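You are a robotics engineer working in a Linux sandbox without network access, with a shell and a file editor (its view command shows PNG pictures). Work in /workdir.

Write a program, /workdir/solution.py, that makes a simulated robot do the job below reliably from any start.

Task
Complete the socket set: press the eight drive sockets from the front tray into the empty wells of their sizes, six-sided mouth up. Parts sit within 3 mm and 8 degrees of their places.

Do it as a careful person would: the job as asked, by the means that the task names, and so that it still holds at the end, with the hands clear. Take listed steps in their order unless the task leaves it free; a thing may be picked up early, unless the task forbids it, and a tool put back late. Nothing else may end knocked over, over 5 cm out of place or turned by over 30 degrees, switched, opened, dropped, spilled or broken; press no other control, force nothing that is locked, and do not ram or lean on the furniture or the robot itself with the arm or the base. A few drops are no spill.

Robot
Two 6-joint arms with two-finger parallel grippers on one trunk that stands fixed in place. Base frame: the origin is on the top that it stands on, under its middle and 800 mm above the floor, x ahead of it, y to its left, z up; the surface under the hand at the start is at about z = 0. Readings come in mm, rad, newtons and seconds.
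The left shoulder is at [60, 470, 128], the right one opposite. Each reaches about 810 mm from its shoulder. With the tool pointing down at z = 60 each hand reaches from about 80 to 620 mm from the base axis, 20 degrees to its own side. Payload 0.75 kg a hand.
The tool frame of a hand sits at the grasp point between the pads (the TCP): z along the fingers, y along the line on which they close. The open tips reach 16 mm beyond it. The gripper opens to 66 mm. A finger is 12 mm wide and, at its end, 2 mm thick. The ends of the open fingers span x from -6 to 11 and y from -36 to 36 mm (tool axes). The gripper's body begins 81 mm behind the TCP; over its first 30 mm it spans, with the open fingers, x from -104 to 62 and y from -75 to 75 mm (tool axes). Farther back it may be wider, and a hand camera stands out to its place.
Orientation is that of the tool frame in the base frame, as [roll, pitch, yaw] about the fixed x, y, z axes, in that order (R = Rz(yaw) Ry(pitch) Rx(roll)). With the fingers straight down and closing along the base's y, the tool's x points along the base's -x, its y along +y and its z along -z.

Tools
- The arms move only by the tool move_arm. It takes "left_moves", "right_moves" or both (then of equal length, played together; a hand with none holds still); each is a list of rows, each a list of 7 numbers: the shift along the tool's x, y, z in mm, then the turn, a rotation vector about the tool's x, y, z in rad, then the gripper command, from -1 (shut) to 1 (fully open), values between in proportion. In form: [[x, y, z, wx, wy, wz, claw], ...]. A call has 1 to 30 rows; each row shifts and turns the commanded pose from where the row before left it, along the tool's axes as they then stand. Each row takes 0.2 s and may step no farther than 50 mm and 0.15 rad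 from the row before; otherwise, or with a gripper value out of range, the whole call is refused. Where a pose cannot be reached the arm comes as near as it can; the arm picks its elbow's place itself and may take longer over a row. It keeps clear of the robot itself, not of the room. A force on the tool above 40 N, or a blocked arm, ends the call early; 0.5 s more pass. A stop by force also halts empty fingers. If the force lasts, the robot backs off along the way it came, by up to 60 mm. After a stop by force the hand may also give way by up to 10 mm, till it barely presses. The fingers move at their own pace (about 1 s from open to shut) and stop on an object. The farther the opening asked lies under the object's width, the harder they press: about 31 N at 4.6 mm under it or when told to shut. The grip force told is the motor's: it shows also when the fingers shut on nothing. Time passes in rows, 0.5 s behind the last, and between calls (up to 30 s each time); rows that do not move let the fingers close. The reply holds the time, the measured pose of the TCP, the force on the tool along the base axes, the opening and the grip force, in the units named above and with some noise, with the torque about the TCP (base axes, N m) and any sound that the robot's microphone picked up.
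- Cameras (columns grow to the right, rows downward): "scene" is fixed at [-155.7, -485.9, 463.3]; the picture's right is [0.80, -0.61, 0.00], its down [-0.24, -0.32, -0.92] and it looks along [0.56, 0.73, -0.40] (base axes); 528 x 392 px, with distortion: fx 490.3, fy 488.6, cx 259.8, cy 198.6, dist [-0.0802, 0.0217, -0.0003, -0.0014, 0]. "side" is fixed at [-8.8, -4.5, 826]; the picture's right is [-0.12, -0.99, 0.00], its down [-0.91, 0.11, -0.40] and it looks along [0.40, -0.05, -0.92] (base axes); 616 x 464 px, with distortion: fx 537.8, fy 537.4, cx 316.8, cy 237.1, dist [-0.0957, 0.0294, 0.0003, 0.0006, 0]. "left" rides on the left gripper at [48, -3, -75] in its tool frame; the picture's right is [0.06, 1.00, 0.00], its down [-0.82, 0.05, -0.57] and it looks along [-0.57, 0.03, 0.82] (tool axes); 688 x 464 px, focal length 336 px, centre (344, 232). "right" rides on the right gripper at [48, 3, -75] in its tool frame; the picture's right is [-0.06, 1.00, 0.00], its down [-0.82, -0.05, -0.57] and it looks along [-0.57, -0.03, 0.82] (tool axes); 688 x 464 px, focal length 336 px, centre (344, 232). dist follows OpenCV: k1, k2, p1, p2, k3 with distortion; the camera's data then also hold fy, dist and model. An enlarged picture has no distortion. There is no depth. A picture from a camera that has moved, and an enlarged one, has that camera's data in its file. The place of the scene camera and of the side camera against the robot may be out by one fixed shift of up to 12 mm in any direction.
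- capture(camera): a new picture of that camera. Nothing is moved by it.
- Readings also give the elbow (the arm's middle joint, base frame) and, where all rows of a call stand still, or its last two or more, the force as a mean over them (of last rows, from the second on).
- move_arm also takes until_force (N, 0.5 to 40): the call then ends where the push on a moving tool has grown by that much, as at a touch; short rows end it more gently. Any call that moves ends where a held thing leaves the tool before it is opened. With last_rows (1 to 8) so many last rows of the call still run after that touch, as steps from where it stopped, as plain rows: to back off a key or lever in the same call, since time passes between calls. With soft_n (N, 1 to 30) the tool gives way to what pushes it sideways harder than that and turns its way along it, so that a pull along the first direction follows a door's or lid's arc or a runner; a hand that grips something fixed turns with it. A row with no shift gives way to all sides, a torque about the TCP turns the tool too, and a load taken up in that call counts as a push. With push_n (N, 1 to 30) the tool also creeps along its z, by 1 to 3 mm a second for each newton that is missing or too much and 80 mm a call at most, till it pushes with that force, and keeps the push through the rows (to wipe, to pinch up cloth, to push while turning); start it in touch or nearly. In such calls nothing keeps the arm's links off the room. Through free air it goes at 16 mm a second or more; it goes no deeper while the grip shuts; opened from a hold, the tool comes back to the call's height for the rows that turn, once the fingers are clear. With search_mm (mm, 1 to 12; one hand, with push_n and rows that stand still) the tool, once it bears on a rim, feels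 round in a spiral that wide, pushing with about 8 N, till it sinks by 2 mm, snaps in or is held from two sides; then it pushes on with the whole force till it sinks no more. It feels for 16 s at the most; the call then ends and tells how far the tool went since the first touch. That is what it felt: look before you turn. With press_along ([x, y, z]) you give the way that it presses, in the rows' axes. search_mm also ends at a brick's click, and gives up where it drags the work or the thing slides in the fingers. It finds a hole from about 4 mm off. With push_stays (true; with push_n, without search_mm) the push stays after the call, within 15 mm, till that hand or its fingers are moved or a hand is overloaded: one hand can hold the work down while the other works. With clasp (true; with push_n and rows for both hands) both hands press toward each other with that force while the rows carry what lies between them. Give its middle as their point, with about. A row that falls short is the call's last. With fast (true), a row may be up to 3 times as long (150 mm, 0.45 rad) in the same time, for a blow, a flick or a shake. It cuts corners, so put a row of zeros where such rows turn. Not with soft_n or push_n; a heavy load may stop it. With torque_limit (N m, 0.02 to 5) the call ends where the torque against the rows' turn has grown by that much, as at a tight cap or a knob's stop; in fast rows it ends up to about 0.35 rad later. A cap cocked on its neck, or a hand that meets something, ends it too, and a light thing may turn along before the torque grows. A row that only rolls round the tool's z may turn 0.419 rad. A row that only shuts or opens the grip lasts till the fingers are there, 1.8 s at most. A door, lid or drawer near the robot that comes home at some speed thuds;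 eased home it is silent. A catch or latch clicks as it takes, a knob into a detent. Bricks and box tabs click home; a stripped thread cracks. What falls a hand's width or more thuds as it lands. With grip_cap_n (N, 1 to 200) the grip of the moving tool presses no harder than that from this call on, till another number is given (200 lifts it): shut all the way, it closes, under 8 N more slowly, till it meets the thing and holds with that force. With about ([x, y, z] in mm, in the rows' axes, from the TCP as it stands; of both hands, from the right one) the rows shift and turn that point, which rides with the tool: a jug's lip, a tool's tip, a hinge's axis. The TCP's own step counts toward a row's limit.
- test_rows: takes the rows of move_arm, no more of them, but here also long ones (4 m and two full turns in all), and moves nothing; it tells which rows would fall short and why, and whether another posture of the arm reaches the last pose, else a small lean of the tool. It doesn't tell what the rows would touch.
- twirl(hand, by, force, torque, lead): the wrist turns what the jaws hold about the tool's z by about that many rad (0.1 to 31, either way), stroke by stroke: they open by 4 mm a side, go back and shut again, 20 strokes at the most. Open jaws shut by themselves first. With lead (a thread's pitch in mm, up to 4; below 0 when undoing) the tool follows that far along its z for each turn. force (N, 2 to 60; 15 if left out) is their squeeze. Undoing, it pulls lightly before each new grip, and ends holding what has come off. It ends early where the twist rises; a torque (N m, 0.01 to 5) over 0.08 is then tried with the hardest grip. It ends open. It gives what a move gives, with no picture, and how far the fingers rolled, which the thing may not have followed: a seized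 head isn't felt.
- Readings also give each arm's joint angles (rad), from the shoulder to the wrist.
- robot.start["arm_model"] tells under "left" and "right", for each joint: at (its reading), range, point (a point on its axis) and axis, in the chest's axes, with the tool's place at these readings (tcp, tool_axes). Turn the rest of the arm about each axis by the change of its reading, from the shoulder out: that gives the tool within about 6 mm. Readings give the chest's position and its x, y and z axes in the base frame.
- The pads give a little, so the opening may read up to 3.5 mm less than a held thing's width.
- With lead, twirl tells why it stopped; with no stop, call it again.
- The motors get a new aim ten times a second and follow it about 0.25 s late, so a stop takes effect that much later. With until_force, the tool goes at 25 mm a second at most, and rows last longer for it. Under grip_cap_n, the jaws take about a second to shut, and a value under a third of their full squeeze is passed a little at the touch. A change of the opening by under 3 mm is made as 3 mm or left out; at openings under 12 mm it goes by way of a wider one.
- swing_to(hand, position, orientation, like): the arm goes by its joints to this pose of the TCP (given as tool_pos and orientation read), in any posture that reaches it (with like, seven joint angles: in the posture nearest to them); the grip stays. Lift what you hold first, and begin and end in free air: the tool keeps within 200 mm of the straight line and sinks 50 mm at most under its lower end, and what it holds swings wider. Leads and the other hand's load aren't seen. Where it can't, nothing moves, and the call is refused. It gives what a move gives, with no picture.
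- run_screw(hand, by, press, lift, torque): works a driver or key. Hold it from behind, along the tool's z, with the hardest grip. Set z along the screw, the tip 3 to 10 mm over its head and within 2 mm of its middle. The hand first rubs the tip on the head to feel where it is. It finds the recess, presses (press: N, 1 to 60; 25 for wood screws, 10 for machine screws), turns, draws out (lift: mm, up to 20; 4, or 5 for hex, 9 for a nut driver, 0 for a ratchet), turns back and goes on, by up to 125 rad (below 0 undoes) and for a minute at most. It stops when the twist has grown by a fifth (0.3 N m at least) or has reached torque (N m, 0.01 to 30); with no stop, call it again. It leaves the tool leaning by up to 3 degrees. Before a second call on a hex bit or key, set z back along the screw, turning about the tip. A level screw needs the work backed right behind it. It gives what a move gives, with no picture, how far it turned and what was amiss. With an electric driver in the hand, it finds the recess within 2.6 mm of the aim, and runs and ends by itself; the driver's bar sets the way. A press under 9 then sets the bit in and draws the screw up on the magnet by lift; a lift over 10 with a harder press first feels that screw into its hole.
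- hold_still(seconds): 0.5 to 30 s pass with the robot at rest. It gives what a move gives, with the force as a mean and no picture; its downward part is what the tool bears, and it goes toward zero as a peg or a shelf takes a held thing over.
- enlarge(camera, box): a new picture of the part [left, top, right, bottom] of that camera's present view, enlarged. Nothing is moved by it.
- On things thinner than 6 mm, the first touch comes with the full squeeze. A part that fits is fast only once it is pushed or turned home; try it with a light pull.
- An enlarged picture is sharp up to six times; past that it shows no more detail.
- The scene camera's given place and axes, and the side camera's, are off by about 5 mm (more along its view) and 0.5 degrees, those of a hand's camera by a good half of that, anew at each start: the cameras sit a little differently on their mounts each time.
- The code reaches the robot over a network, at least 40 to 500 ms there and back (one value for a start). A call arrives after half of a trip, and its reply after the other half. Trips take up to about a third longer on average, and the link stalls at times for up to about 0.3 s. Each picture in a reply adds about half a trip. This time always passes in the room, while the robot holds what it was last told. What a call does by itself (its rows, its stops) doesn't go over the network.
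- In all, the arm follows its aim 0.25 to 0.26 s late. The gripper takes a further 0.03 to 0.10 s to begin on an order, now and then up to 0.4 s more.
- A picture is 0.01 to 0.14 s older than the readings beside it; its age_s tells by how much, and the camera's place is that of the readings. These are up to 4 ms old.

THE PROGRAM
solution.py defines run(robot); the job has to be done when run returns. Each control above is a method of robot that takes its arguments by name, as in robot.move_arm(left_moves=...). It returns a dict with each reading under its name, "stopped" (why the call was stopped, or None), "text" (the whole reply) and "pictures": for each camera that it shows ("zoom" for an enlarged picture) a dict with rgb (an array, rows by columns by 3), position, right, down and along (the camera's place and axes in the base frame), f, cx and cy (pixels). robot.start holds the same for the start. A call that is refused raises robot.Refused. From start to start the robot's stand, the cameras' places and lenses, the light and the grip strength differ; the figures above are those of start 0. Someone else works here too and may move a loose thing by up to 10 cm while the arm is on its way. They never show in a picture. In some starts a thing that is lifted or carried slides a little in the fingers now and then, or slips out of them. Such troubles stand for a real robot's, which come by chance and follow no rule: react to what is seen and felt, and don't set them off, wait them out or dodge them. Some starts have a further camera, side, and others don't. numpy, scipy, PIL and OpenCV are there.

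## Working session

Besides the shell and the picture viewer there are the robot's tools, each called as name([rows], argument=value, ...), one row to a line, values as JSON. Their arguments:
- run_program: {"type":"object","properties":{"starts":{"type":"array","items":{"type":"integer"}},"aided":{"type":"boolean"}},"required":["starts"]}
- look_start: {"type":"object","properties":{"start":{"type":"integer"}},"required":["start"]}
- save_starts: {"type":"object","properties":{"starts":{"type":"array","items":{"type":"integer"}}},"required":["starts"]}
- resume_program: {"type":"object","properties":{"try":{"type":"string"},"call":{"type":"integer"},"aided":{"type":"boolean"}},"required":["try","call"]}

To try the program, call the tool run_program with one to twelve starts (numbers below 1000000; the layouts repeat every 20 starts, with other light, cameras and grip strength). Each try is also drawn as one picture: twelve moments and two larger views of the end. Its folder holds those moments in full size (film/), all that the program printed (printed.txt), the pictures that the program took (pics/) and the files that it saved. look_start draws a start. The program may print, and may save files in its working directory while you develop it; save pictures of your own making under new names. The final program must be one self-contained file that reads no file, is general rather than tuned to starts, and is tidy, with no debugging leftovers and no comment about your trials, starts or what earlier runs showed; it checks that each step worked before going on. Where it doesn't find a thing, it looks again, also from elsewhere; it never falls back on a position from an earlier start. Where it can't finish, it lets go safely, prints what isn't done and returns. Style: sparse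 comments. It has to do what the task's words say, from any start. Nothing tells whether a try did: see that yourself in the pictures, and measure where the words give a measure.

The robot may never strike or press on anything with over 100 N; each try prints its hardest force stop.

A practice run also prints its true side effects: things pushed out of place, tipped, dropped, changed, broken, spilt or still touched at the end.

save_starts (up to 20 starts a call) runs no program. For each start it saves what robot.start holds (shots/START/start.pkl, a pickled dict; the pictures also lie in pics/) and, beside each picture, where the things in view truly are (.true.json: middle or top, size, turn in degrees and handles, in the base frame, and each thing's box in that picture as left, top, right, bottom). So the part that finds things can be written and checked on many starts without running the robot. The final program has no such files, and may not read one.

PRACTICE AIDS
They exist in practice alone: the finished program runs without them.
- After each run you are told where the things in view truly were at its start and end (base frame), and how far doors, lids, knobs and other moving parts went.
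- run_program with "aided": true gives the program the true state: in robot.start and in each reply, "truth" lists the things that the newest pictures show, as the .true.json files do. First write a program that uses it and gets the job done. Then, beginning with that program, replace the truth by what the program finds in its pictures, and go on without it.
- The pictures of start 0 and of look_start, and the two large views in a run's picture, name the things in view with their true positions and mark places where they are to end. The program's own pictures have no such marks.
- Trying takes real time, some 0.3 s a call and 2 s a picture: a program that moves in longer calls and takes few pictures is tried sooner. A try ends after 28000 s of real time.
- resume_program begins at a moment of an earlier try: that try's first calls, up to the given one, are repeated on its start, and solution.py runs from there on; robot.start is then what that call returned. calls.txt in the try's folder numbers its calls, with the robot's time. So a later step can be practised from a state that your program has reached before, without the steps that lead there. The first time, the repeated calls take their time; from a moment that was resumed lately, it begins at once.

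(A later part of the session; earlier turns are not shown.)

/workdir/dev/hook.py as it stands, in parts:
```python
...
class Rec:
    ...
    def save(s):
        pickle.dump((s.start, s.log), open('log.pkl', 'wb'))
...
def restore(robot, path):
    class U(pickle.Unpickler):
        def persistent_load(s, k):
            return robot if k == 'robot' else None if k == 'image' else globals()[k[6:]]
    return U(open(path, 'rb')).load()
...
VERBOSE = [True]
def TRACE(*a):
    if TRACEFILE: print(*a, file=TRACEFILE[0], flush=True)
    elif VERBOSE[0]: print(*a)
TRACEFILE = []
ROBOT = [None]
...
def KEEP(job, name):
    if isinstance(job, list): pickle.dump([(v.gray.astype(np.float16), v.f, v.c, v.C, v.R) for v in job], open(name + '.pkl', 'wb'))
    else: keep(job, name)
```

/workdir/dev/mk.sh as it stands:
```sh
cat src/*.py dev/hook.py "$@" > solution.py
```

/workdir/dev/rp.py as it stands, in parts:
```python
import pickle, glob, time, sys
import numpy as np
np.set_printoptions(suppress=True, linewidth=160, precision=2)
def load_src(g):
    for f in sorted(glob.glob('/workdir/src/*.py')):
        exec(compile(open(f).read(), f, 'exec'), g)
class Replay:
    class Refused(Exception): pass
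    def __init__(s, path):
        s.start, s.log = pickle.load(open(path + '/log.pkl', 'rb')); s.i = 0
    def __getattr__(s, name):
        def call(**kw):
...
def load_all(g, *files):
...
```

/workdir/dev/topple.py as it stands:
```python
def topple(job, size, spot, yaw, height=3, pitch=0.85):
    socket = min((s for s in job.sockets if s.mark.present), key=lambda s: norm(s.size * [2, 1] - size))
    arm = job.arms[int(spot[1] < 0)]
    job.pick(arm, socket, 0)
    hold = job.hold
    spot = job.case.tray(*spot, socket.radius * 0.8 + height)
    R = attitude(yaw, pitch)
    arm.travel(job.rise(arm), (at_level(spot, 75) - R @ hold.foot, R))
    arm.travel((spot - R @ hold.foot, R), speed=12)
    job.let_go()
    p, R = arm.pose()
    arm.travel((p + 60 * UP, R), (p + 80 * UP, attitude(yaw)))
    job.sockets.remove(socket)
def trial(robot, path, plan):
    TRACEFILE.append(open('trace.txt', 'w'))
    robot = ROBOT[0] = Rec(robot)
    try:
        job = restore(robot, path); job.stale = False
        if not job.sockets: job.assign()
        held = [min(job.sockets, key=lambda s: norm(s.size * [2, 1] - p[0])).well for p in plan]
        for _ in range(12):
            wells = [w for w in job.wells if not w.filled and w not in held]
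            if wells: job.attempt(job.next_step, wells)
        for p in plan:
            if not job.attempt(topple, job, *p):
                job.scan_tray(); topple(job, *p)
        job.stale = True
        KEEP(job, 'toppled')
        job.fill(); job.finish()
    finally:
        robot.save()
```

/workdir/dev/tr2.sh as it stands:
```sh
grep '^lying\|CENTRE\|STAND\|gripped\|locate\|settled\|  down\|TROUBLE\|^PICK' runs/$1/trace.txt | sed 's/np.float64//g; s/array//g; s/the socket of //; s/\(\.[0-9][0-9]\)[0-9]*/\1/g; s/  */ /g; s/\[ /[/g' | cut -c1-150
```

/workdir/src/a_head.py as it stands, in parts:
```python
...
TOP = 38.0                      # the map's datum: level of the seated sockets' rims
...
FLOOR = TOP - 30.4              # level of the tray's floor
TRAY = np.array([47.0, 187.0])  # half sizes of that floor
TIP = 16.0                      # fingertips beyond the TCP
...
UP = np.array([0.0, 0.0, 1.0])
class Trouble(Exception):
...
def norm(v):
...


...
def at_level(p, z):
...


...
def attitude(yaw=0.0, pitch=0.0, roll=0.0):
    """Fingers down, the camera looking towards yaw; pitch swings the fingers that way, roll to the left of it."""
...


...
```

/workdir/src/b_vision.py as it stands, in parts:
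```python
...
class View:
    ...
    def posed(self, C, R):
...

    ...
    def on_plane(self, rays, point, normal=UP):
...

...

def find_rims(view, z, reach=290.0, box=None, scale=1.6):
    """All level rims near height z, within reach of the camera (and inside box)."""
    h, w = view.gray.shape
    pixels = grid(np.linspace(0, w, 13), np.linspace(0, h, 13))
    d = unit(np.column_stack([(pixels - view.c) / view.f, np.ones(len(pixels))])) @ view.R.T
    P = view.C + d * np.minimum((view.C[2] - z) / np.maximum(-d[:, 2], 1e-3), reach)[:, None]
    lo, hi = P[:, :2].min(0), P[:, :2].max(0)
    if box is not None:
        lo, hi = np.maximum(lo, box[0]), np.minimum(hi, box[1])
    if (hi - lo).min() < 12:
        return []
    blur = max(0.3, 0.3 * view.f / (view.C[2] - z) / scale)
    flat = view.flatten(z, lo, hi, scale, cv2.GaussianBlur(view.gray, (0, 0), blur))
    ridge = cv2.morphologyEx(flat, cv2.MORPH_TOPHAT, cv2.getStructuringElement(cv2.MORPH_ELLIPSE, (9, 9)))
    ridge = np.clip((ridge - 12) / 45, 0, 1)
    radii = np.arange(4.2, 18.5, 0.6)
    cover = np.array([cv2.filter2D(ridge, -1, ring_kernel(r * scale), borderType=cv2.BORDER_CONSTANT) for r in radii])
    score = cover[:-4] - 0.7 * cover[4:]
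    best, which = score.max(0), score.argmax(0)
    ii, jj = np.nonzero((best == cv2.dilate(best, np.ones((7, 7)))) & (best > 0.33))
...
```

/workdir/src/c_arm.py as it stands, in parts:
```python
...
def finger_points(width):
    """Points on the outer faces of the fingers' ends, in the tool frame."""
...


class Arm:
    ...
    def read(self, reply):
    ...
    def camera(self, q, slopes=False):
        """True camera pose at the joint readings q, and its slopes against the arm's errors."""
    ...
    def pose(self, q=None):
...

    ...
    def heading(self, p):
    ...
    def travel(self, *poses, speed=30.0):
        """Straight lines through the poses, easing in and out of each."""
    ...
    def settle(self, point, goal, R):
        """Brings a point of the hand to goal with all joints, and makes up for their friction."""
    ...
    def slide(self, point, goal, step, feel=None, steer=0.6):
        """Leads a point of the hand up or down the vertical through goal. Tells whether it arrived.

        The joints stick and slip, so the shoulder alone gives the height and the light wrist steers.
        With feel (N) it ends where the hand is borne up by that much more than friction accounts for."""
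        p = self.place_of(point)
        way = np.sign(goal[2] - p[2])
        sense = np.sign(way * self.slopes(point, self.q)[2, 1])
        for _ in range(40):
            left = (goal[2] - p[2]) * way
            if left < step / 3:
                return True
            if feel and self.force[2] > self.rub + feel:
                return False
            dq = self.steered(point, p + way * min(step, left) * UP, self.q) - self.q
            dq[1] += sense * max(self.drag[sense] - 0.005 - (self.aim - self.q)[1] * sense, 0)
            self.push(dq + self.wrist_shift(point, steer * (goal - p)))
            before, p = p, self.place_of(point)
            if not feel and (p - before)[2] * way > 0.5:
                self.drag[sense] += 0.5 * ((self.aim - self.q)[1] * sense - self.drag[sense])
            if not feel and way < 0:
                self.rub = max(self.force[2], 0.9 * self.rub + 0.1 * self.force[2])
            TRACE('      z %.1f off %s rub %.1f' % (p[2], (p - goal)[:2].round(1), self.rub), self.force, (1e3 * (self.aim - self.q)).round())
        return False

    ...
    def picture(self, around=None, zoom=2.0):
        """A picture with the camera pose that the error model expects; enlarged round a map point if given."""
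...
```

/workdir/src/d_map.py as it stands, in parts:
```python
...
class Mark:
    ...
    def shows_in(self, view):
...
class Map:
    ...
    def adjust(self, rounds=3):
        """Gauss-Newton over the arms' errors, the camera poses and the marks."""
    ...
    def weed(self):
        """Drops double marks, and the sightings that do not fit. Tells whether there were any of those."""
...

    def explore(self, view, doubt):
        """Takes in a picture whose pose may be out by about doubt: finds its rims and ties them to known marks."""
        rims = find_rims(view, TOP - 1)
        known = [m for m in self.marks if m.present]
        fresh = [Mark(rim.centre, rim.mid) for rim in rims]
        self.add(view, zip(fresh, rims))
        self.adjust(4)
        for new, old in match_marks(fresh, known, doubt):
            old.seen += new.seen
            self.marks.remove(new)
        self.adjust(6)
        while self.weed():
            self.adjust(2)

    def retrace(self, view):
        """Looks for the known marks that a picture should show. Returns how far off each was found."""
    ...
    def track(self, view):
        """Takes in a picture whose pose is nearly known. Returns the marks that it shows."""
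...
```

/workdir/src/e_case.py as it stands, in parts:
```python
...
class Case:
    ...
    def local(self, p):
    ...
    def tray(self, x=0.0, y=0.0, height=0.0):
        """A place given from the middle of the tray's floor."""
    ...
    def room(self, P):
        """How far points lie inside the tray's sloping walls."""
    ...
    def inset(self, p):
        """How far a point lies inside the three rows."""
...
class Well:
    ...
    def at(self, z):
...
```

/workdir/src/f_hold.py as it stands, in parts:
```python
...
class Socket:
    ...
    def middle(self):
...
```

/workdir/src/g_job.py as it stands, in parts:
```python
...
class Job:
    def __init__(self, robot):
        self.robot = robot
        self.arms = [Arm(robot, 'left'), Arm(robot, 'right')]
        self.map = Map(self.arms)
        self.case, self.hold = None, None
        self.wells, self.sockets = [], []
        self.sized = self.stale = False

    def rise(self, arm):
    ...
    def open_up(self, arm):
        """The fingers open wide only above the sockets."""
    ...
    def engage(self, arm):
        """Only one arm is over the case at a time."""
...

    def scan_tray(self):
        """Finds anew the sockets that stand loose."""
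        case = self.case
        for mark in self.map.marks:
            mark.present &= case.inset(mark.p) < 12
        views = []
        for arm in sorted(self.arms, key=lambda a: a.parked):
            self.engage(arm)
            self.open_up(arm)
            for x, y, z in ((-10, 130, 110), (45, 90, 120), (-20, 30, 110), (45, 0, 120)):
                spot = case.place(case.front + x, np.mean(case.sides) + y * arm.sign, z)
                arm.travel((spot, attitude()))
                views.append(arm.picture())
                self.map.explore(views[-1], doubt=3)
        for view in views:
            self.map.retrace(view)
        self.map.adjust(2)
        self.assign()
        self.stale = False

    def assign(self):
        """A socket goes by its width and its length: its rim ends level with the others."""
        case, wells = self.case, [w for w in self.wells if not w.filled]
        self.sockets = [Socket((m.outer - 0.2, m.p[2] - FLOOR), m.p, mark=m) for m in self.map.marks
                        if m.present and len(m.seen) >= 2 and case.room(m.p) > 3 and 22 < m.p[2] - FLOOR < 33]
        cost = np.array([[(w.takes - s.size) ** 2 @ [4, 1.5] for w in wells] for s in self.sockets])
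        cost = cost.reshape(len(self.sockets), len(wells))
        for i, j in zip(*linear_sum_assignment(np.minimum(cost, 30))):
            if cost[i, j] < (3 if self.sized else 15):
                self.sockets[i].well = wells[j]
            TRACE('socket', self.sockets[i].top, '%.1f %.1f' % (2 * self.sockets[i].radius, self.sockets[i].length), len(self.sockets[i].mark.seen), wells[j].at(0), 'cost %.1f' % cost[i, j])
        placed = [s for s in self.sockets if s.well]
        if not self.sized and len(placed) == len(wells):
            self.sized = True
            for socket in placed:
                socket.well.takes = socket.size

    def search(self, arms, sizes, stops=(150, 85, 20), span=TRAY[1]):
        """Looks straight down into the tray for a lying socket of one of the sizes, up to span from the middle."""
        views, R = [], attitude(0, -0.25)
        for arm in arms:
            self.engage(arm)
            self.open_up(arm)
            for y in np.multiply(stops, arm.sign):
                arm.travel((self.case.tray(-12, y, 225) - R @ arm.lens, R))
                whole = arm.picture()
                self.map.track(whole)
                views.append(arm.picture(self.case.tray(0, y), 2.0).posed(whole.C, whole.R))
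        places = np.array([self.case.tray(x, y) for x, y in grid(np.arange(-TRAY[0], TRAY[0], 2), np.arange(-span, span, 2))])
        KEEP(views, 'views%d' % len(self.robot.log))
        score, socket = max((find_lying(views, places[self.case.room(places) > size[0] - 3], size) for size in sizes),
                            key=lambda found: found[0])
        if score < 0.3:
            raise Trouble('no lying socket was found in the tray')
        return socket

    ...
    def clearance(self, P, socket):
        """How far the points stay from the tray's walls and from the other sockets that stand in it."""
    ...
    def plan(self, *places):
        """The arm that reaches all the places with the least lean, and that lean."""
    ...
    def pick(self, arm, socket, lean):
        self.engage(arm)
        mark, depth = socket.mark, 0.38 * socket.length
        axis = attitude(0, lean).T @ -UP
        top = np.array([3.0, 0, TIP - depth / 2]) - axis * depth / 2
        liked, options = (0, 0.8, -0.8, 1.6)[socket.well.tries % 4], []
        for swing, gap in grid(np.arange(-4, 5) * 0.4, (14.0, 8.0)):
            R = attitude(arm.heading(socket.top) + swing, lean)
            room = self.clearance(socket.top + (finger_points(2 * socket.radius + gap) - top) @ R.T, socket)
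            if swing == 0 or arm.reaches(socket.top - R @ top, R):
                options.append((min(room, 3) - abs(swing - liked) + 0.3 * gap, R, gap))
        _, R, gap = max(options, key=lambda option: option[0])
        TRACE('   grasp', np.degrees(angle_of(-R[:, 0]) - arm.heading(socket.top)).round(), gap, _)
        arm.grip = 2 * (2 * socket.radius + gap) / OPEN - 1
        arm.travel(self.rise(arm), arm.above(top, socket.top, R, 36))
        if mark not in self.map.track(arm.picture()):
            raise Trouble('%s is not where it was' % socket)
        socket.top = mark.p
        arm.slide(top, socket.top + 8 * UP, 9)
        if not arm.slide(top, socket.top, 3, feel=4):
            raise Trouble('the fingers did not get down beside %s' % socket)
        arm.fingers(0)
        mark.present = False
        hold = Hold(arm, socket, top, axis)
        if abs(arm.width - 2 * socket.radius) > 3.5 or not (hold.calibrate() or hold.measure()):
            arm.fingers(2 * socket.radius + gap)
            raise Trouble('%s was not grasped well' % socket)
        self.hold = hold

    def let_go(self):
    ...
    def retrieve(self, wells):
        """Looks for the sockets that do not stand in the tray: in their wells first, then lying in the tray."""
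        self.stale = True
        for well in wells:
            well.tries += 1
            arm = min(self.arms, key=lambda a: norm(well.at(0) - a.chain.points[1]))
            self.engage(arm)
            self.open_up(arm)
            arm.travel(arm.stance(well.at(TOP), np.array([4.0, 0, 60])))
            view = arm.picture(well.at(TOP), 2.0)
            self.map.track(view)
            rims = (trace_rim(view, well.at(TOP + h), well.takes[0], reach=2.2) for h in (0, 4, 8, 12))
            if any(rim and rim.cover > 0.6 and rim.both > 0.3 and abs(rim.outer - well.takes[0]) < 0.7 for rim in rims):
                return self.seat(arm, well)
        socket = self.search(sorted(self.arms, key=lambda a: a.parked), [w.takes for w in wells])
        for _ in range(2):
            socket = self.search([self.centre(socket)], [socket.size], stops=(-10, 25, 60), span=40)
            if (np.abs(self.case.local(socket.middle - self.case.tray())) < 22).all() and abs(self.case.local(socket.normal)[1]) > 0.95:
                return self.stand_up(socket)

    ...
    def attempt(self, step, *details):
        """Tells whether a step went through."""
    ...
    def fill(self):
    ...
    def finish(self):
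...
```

View /workdir/v/a.png

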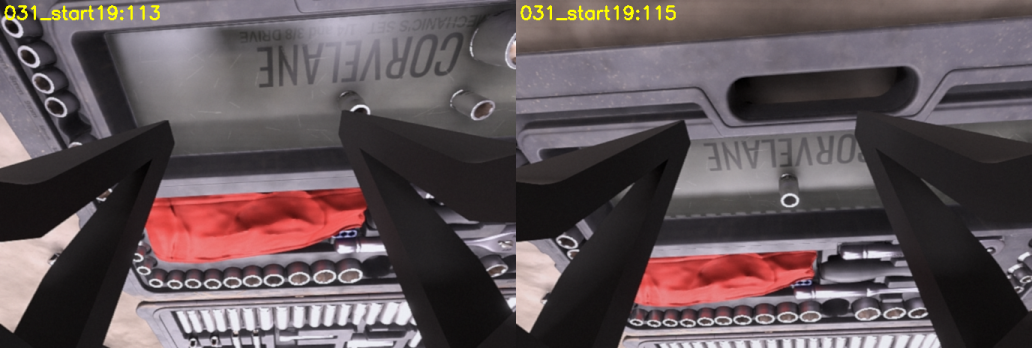

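```bash
cd /workdir && python - <<'E'
p='src/g_job.py'; s=open(p).read()
a=s.index("    def scan_tray(self"); b=s.index("    def assign(self")
s=s[:a]+'''    def overhead(self, arms, stops=(150, 85, 20)):
        """Pictures from straight above the tray, tied to the map."""
        R, back = attitude(0, -0.25), (12, 0, 24)[self.looks % 3]
        self.looks += 1
        for arm in sorted(arms, key=lambda a: a.parked):
            self.engage(arm)
            self.open_up(arm)
            for y in stops:
                arm.travel((self.case.tray(-back, y * arm.sign, 225) - R @ arm.lens, R))
                view = arm.picture()
                self.map.track(view)
                yield view

    def scan_tray(self):
        """Finds anew the sockets that stand loose."""
        for mark in self.map.marks:
            mark.present &= self.case.inset(mark.p) < 12
        views = []
        for view in self.overhead(self.arms):
            self.map.explore(view, doubt=2, within=lambda p: self.case.room(p) > 0)
            views.append(view)
        for view in views:
            self.map.retrace(view)
        self.map.adjust(2)
        while self.map.weed():
            self.map.adjust(2)
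        self.assign()
        self.stale = False

'''+s[b:]
a=s.index("        views, R = [], attitude(0, -0.25)"); b=s.index("        places = np.array([self.case.tray(x, y)")
s=s[:a]+'''        views = [view.arm.picture(at_level(view.C, FLOOR), 2.0).posed(view.C, view.R) for view in self.overhead(arms, stops)]
'''+s[b:]
s=s.replace("self.search(sorted(self.arms, key=lambda a: a.parked), [w.takes","self.search(self.arms, [w.takes")
s=s.replace("        self.sized = self.stale = False\n","        self.sized, self.stale, self.looks = False, False, 0\n")
s=s.replace('''        arm.slide(top, socket.top + 8 * UP, 9)
        if not arm.slide(top, socket.top, 3, feel=4):''','''        arm.slide(top, socket.top + 17 * UP, 9)
        if not (arm.slide(top, socket.top + 6 * UP, 5.5, feel=4) and arm.slide(top, socket.top, 3, feel=4)):''')
open(p,'w').write(s)

p='src/d_map.py'; s=open(p).read()
s=s.replace("def explore(self, view, doubt):","def explore(self, view, doubt, within=lambda p: True):")
s=s.replace('''        rims = find_rims(view, TOP - 1)
        known = [m for m in self.marks if m.present]
''','''        shown = [m for m in self.marks if m.shows_in(view)]
        known = [m for m in self.marks if m.present and m not in shown]
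        rims = [rim for rim in find_rims(view, TOP - 1)
                if within(rim.centre) and all(norm(view.on_plane(rim.middle, m.p) - m.p) > m.mid for m in shown)]
''')
open(p,'w').write(s)

p='src/b_vision.py'; s=open(p).read()
s=s.replace("def find_rims(view, z, reach=290.0, box=None, scale=1.6):","def find_rims(view, z, reach=290.0, scale=1.6):").replace(" within reach of the camera (and inside box).", " within reach of the camera.")
s=s.replace('''    if box is not None:
        lo, hi = np.maximum(lo, box[0]), np.minimum(hi, box[1])
    if (hi - lo).min() < 12:
        return []
''','')
open(p,'w').write(s)

p='src/c_arm.py'; s=open(p).read()
s=s.replace('''            if not feel and (p - before)[2] * way > 0.5:
                self.drag[sense] += 0.5 * ((self.aim - self.q)[1] * sense - self.drag[sense])
            if not feel and way < 0:
                self.rub = max(self.force[2], 0.9 * self.rub + 0.1 * self.force[2])
''','''            moved = (p - before)[2] * way
            if not feel and way < 0 and moved < step / 4 and self.force[2] > self.rub + 6:
                raise Trouble('the hand met something on its way down')
            if not feel and moved > 0.5:
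                self.drag[sense] += 0.5 * ((self.aim - self.q)[1] * sense - self.drag[sense])
            if not feel and way < 0 and moved > step / 2:
                self.rub = max(self.force[2], 0.9 * self.rub + 0.1 * self.force[2])
''')
open(p,'w').write(s)
p='dev/topple.py'; s=open(p).read()
s=s.replace("    job.sockets.remove(socket)\n","    job.scan_tray()\n").replace("job.stale = False\n","job.stale = False; job.looks = 0\n")
s=s.replace("if not job.attempt(topple, job, *p):\n                job.scan_tray(); topple(job, *p)","job.attempt(topple, job, *p)").replace("        job.stale = True\n","")
open(p,'w').write(s)
E
cat > dev/e3.py <<E
def run(robot):
    trial(robot, '/workdir/runs/030_start19/pick141.job', [((19.3, 27), (20, 155), -1.4, 25, 1.15), ((28.3, 30), (-15, 80), -1.0, 25),
          ((14, 25), (28, -130), 1.5, 28, 1.1), ((13.9, 27), (-25, -70), 0.9, 28, 1.1)])
E
sh dev/mk.sh dev/topple.py dev/e3.py
```

```text
(no output)
```

resume_program(try="030_start19", call=216, aided=true)

```text
start 19: the program ran to its end; ended at 1527 s after 584 calls; force stops 0; side effects: none; picture: runs/032_start19/film.png
truly, at the start (base frame, mm): three-eighths drive socket middle [261.0, 108.0, 23.0], turned -90.0 degrees; three-eighths drive socket middle [260.0, -64.0, 23.0], turned -90.0 degrees; three-eighths drive socket middle [260.0, 22.0, 23.0], turned 83.0 degrees; three-eighths drive socket middle [279.0, 151.0, 21.0], turned 83.0 degrees; three-eighths drive socket middle [260.0, -150.0, 21.0], turned 78.0 degrees; three-eighths drive socket middle [278.0, -21.0, 21.0], turned 87.0 degrees; quarter drive socket middle [279.0, 65.0, 20.0], turned 80.0 degrees; quarter drive socket middle [270.0, -116.0, 20.0], turned -9.0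 degrees; small ratchet reversing lever middle [351.0, 144.0, 36.0], turned to -24.0 degrees (shut -24.0, open 24.0); small ratchet release button middle [352.0, 163.0, 36.0], slid to -0.0 (shut 0.0, open 2.0); small ratchet middle [352.0, 102.0, 30.0], turned -90.0 degrees; nylon pouch middle [383.0, -106.0, 28.0]; large ratchet reversing lever middle [419.0, 142.0, 36.0], turned to -24.0 degrees (shut -24.0, open 24.0); large ratchet release button middle [421.0, 166.0, 36.0], slid to -0.0 (shut 0.0, open 2.0); quarter drive socket middle [329.0, -218.0, 26.0], turned -115.0 degrees; spinner handle middle [385.0, 93.0, 24.0], turned -102.0 degrees
truly, at the end (base frame, mm): three-eighths drive socket middle [458.0, 29.0, 23.0], turned -99.0 degrees; three-eighths drive socket middle [459.0, 97.0, 23.0], turned -113.0 degrees; three-eighths drive socket middle [462.0, 174.0, 25.0], turned 142.0 degrees; three-eighths drive socket middle [463.0, -151.0, 25.0], turned 122.0 degrees; three-eighths drive socket middle [438.0, 218.0, 25.0], turned 124.0 degrees; quarter drive socket middle [275.0, -218.0, 26.0], turned 11.0 degrees; quarter drive socket middle [228.0, 220.0, 26.0], turned 62.0 degrees; flange nut middle [260.0, 282.0, 23.0], turned -90.0 degrees; wide stud washer middle [260.0, 282.0, 19.0], turned -90.0 degrees; flange nut middle [371.0, 278.0, 23.0], turned -90.0 degrees; wide stud washer middle [371.0, 278.0, 19.0], turned -90.0 degrees; quarter drive socket middle [291.0, 220.0, 26.0], turned 88.0 degrees; quarter drive socket middle [274.0, 220.0, 26.0], turned 90.0 degrees; quarter drive socket middle [310.0, 220.0, 26.0], turned 89.0 degrees; steel parts dish middle [270.0, -430.0, 21.0], turned -90.0 degrees; quarter drive socket middle [257.0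, 220.0, 26.0], turned -105.0 degrees
truly, parts that move: small ratchet reversing lever turns from -24 (shut) to 24 (open) degrees: -24 at the start, -24 to -24 on the way, -24 at the end; small ratchet release button slides from 0 (shut) to 2 (open) mm: -0 at the start, -0 to -0 on the way, -0 at the end; large ratchet reversing lever turns from -24 (shut) to 24 (open) degrees: -24 at the start, -24 to -24 on the way, -24 at the end; large ratchet release button slides from 0 (shut) to 2 (open) mm: -0 at the start, -0 to -0 on the way, -0 at the end
the fingers did not get down beside the socket of 14 x 25 mm
all 8 sockets are seated
```

```bash
cd /workdir && sh dev/tr2.sh 032_start19 | grep -v settled; grep '^socket\|grasp' runs/032_start19/trace.txt | sed 's/  */ /g; s/\[[^]]*0\. \] cost/c/' | cut -c1-60 | tr '\n' ';'; ls runs/032_start19/film
```

```text
PICK 18 x 27 mm right lean 0 [258.09 -152.02 34.75] call 0
TROUBLE the fingers did not get down beside 14 x 25 mm call 163
PICK 28 x 30 mm left lean 9 [257.09 68.31 37.79] call 192
PICK 14 x 25 mm right lean 3 [280.35 62.7 33.06] call 242
lying [7. 27.3] [280.8 174.6 14.8] [0.03 -1. -0. ] score 0.52 rings [0.14 0.49] [((0.46), ([263., -113.]))]
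lying [9.7 27.3] [277.3 172.1 17.5] [-0.1 0.99 0. ] score 0.54 rings [0.12 0.08] [((0.26), ([297., 33.]))]
CENTRE 19 x 27 mm left 6.30 [278.05 165.34 9.6 ] -1.46 0.0 19.44 14.0 call 312
 gripped 19.5 [0.4 0.95 0.3 ]
lying [9.7 27.3] [266.3 7.2 17.5] [0.03 1. 0. ] score 0.64 rings [0.09 0.01] []
STAND 19 x 27 mm left [266.76 20.83 17.51] [0.03 1. 0. ] call 355
 locate [0.36 -0.4 0.17] score 0.66 call 362
 gripped 19.4 call 364
 locate [-1.93 -0.97 0.75] score 0.50 call 367
 down ([263.0, 0.0, 24.0], 1, 21.0) call 370
PICK 19 x 27 mm left lean 0 [261.03 -1.02 34.86] call 387
lying [7. 27.3] [263.4 -113.3 14.8] [-0.56 -0.83 -0. ] score 0.45 rings [0.01 0.12] [((0.35), ([299., -175.]))]
CENTRE 14 x 27 mm right 6.80 [263.38 -113.32 9.6 ] 0.98 0.0 14.06 14.0 call 462
 gripped 15.8 [0. -1.2 0.27]
lying [7. 27.3] [265.3 0.7 14.8] [0.03 -1. -0. ] score 0.57 rings [0. 0.1] [((0.21), ([248., -12.]))]
STAND 14 x 27 mm right [265.73 -12.95 14.78] [0.03 -1. -0. ] call 506
 locate [-2.58 0.3 2.23] score 0.62 call 513
 gripped 15.8 call 518
 locate [-0.18 -0.2 -0.08] score 0.76 call 521
 down ([268.0, 0.0, 24.0], 2, 17.0) call 526
PICK 14 x 27 mm left lean 0 [266.1 -2.38 34.86] call 543
 grasp 0.0 14.0 7.2; grasp 0.0 14.0 7.2;socket [276.42 -23.11 34.9 ] 13.9 27.3 6 c 0.0;socket [277.08 62.79 32.79] 14.0 25.2 5 c 0.0;socket [258.96 105.62 37.71] 28.2 30.1 4 c 0.1; grasp 0.0 14.0 7.2;socket [276.47 -23.19 34.83] 13.9 27.2 6 c 0.0;socket [256.93 68.04 37.67] 28.2 30.1 5 c 0.1;socket [280.25 62.53 32.82] 14.2 25.2 5 c 0.0; grasp 0.0 14.0 5.950331301163483; grasp 0.0 14.0 7.2;socket [257.09 68.31 37.79] 28.3 30.2 5 c 0.0;socket [280.35 62.7 33.06] 14.1 25.5 4 c 0.0; grasp 0.0 14.0 7.2; grasp 0.0 14.0 7.2;socket [261.03 -1.02 34.86] 19.4 27.3 6 c 0.0; grasp 46.0 14.0 7.2;socket [266.1 -2.38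 34.86] 13.9 27.3 6 c 0.0; grasp -46.0 14.0 7.2;00_373s.png
01_414s.png
02_485s.png
03_542s.png
04_647s.png
05_719s.png
06_848s.png
07_941s.png
08_1103s.png
09_1223s.png
10_1429s.png
11_1527s.png
```

```bash
cd /workdir && cat > dev/y5.py <<'E'
from rp import *
g = globals(); load_all(g); VERBOSE[0] = False
for run in ('026_start13', '026_start21'):
    job = restore(None, 'runs/%s/wells.job' % run); job.assign()
    for s in job.sockets:
        arm, lean = job.plan(s.top, s.well.at(52)); lean = lean if lean < 0.45 else 0
        depth = 0.38 * s.length; axis = attitude(0, lean).T @ -UP
        top = np.array([3.0, 0, TIP - depth / 2]) - axis * depth / 2
        print('%.0f:%.1f' % (2 * s.radius, job.clearance(s.top + (finger_points(2 * s.radius + 14) - top) @ attitude(arm.heading(s.top), lean).T, s)), end=' ')
    print()
E
python dev/y5.py; python -c "
import cv2; im=cv2.imread('runs/032_start19/film/11_1527s.png'); print(im.shape); cv2.imwrite('v/a.png', im)"
```

```text
25:10.8 14:14.0 22:10.6 14:14.7 28:7.6 19:9.5 18:13.4 12:15.1 
28:7.6 14:12.9 22:11.1 25:8.9 14:16.4 19:10.1 18:13.8 11:16.4 
(400, 640, 3)
```

View /workdir/v/a.png

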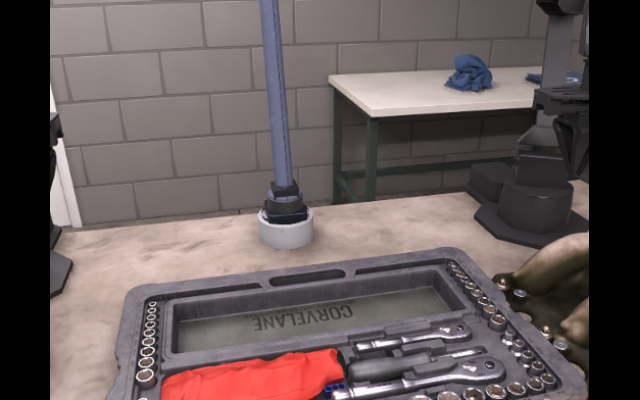

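```bash
cd /workdir && python - <<'E'
p='src/g_job.py'; s=open(p).read()
s=s.replace("options.append((min(room, 3) - abs(swing - liked) + 0.3 * gap, R, gap))","options.append((min(room, 6) - 1.5 * abs(swing - liked) + 0.4 * gap, R, gap))")
a=s.index("    def search(self"); b=s.index("        places = np.array([self.case.tray(x, y)")
s=s[:a]+'''    def search(self, arms, sizes, middle=False):
        """Looks for a lying socket of one of the sizes: all over the tray, or more closely in its middle."""
        stops, span, zoom = ((-10, 25, 60), 36, 3.3) if middle else ((150, 85, 20), TRAY[1], 2.0)
        views = [view.arm.picture(self.case.tray() if middle else at_level(view.C, FLOOR), zoom).posed(view.C, view.R)
                 for view in self.overhead(arms, stops)]
'''+s[b:]
s=s.replace("[socket.size], stops=(-10, 25, 60), span=40)","[socket.size], middle=True)")
s=s.replace("def overhead(self, arms, stops=(150, 85, 20)):","def overhead(self, arms, stops):").replace("self.overhead(self.arms):","self.overhead(self.arms, (150, 85, 20)):")
open(p,'w').write(s)
E
cat > dev/topple.py <<'E'
def topple(job, size, spot, yaw, push=0, height=3, pitch=0.85):
    socket = min((s for s in job.sockets if s.mark.present), key=lambda s: norm(s.size * [2, 1] - size))
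    arm = job.arms[int(spot[1] < 0)]
    job.pick(arm, socket, 0)
    hold = job.hold
    spot = job.case.tray(*spot, socket.radius * 0.8 + height)
    R = attitude(yaw, pitch)
    arm.travel(job.rise(arm), (at_level(spot, 75) - R @ hold.foot, R))
    arm.travel((spot - R @ hold.foot, R), speed=12)
    job.let_go()
    p, R = arm.pose()
    arm.travel((p + 60 * UP, R), (p + 80 * UP, attitude(yaw)))
    if push:
        try: s = job.search([arm], [socket.size])
        except Trouble: s = None
        if s:
            y, r = job.case.local(s.middle - job.case.tray())[1], s.radius
            x = job.case.local(s.middle - job.case.tray())[0]
            tips = np.array([4.0, 0, TIP]); R = attitude(0, 0.3 * push)
            arm.grip = -0.7
            a, b = job.case.tray(x - push * (r + 14), y, 4), job.case.tray(push * (47 - 2 * r - 7), y, 4)
            arm.travel((a + 50 * UP - R @ tips, R)); arm.settle(tips, a, R); arm.travel((b - R @ tips, R), speed=2.0)
            arm.travel((b - push * np.array([6, 0, 0]) + 70 * UP - R @ tips, R))
    job.scan_tray()
def trial(robot, path, plan):
    TRACEFILE.append(open('trace.txt', 'w'))
    robot = ROBOT[0] = Rec(robot)
    try:
        job = restore(robot, path); job.stale = False; job.looks = 0
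        if not job.sockets: job.assign()
        held = [min(job.sockets, key=lambda s: norm(s.size * [2, 1] - p[0])).well for p in plan]
        for _ in range(12):
            wells = [w for w in job.wells if not w.filled and w not in held]
            if wells: job.attempt(job.next_step, wells)
        for p in plan:
            job.attempt(topple, job, *p)
        KEEP(job, 'toppled')
        TRACE('TRUE', [(t['centre'], t['tilt'], t['yaw']) for t in robot.log[-1][2]['truth'] if 'socket' in t['name'] and t['tilt'] > 20])
        job.fill(); job.finish()
    finally:
        robot.save()
E
cat > dev/e3.py <<E
def run(robot):
    trial(robot, '/workdir/runs/026_start30/wells.job', [((28.3, 30), (0, 125), -1.5, 1, 8, 1.2), ((11.5, 25), (0, -140), 1.5, -1),
          ((24.8, 30), (0, -85), 1.1, 1, 8, 1.2), ((14, 25), (0, 60), -1.2, -1)])
E
sh dev/mk.sh dev/topple.py dev/e3.py
```

```text
(no output)
```

resume_program(try="026_start30", call=79, aided=true)

```text
start 30: the program ran to its end; ended at 2326 s after 946 calls; force stops 1, the hardest at 41 N; side effects: none; picture: runs/033_start30/film.png
truly, at the start (base frame, mm): three-eighths drive socket middle [261.0, 58.0, 23.0], turned -90.0 degrees; three-eighths drive socket middle [260.0, -114.0, 23.0], turned -90.0 degrees; three-eighths drive socket middle [260.0, -28.0, 23.0], turned 83.0 degrees; three-eighths drive socket middle [279.0, 101.0, 21.0], turned 83.0 degrees; three-eighths drive socket middle [260.0, -200.0, 21.0], turned 78.0 degrees; three-eighths drive socket middle [278.0, -71.0, 21.0], turned 87.0 degrees; quarter drive socket middle [279.0, 15.0, 20.0], turned 80.0 degrees; quarter drive socket middle [270.0, -166.0, 20.0], turned -9.0 degrees; small ratchet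 reversing lever middle [351.0, 94.0, 36.0], turned to -24.0 degrees (shut -24.0, open 24.0); small ratchet release button middle [352.0, 113.0, 36.0], slid to -0.0 (shut 0.0, open 2.0); small ratchet middle [352.0, 52.0, 30.0], turned -90.0 degrees; large ratchet reversing lever middle [419.0, 92.0, 36.0], turned to -24.0 degrees (shut -24.0, open 24.0); large ratchet release button middle [421.0, 116.0, 36.0], slid to -0.0 (shut 0.0, open 2.0); large ratchet middle [420.0, 31.0, 28.0], turned -90.0 degrees; spinner handle middle [385.0, 43.0, 24.0], turned -102.0 degrees; quarter drive socket middle [351.0, 168.0, 26.0], turned 150.0 degrees
truly, at the end (base frame, mm): three-eighths drive socket middle [345.0, 249.0, 24.0], turned 66.0 degrees; three-eighths drive socket middle [459.0, 46.0, 23.0], turned -101.0 degrees; three-eighths drive socket middle [460.0, -106.0, 23.0], turned 104.0 degrees; three-eighths drive socket middle [462.0, 124.0, 25.0], turned 59.0 degrees; three-eighths drive socket middle [463.0, -202.0, 25.0], turned 122.0 degrees; three-eighths drive socket middle [437.0, 167.0, 25.0], turned 151.0 degrees; quarter drive socket middle [270.0, -55.0, 20.0], turned 45.0 degrees; quarter drive socket middle [230.0, -208.0, 14.0], turned 1.0 degrees; pressure sensor middle [440.0, 450.0, 94.0], turned -90.0 degrees; flange nut middle [260.0, 232.0, 23.0], turned -90.0 degrees; wide stud washer middle [260.0, 232.0, 19.0], turned -90.0 degrees; inlet manifold middle [461.0, 349.0, 59.0], turned -90.0 degrees; flange nut middle [371.0, 228.0, 23.0], turned -90.0 degrees; wide stud washer middle [371.0, 228.0, 19.0], turned -90.0 degrees; quarter drive socket middle [291.0, 170.0, 26.0], turned 88.0 degrees; quarter drive socket middle [274.0, 170.0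, 26.0], turned 90.0 degrees
truly, parts that move: small ratchet reversing lever turns from -24 (shut) to 24 (open) degrees: -24 at the start, -24 to -24 on the way, -24 at the end; small ratchet release button slides from 0 (shut) to 2 (open) mm: -0 at the start, -0 to -0 on the way, -0 at the end; large ratchet reversing lever turns from -24 (shut) to 24 (open) degrees: -24 at the start, -24 to -24 on the way, -24 at the end; large ratchet release button slides from 0 (shut) to 2 (open) mm: -0 at the start, -0 to -0 on the way, -0 at the end
a move was stopped: stopped in row 8 (left hand): the force on the tool passed its limit at 41 N (the readings are from after the stop); the commanded pose is now the measured one
a move was stopped: stopped in row 10 (left hand): the held thing left the tool; the commanded pose is now the measured one
the socket of 14 x 25 mm is not where it was
the socket of 14 x 25 mm is not where it was
the socket of 14 x 25 mm is not where it was
the socket of 14 x 25 mm is not where it was
the socket of 14 x 25 mm is not where it was
the socket of 14 x 25 mm is not where it was
no lying socket was found in the tray
no lying socket was found in the tray
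no lying socket was found in the tray
no lying socket was found in the tray
no lying socket was found in the tray
no lying socket was found in the tray
not done: 3 of 8 sockets are not seated
```

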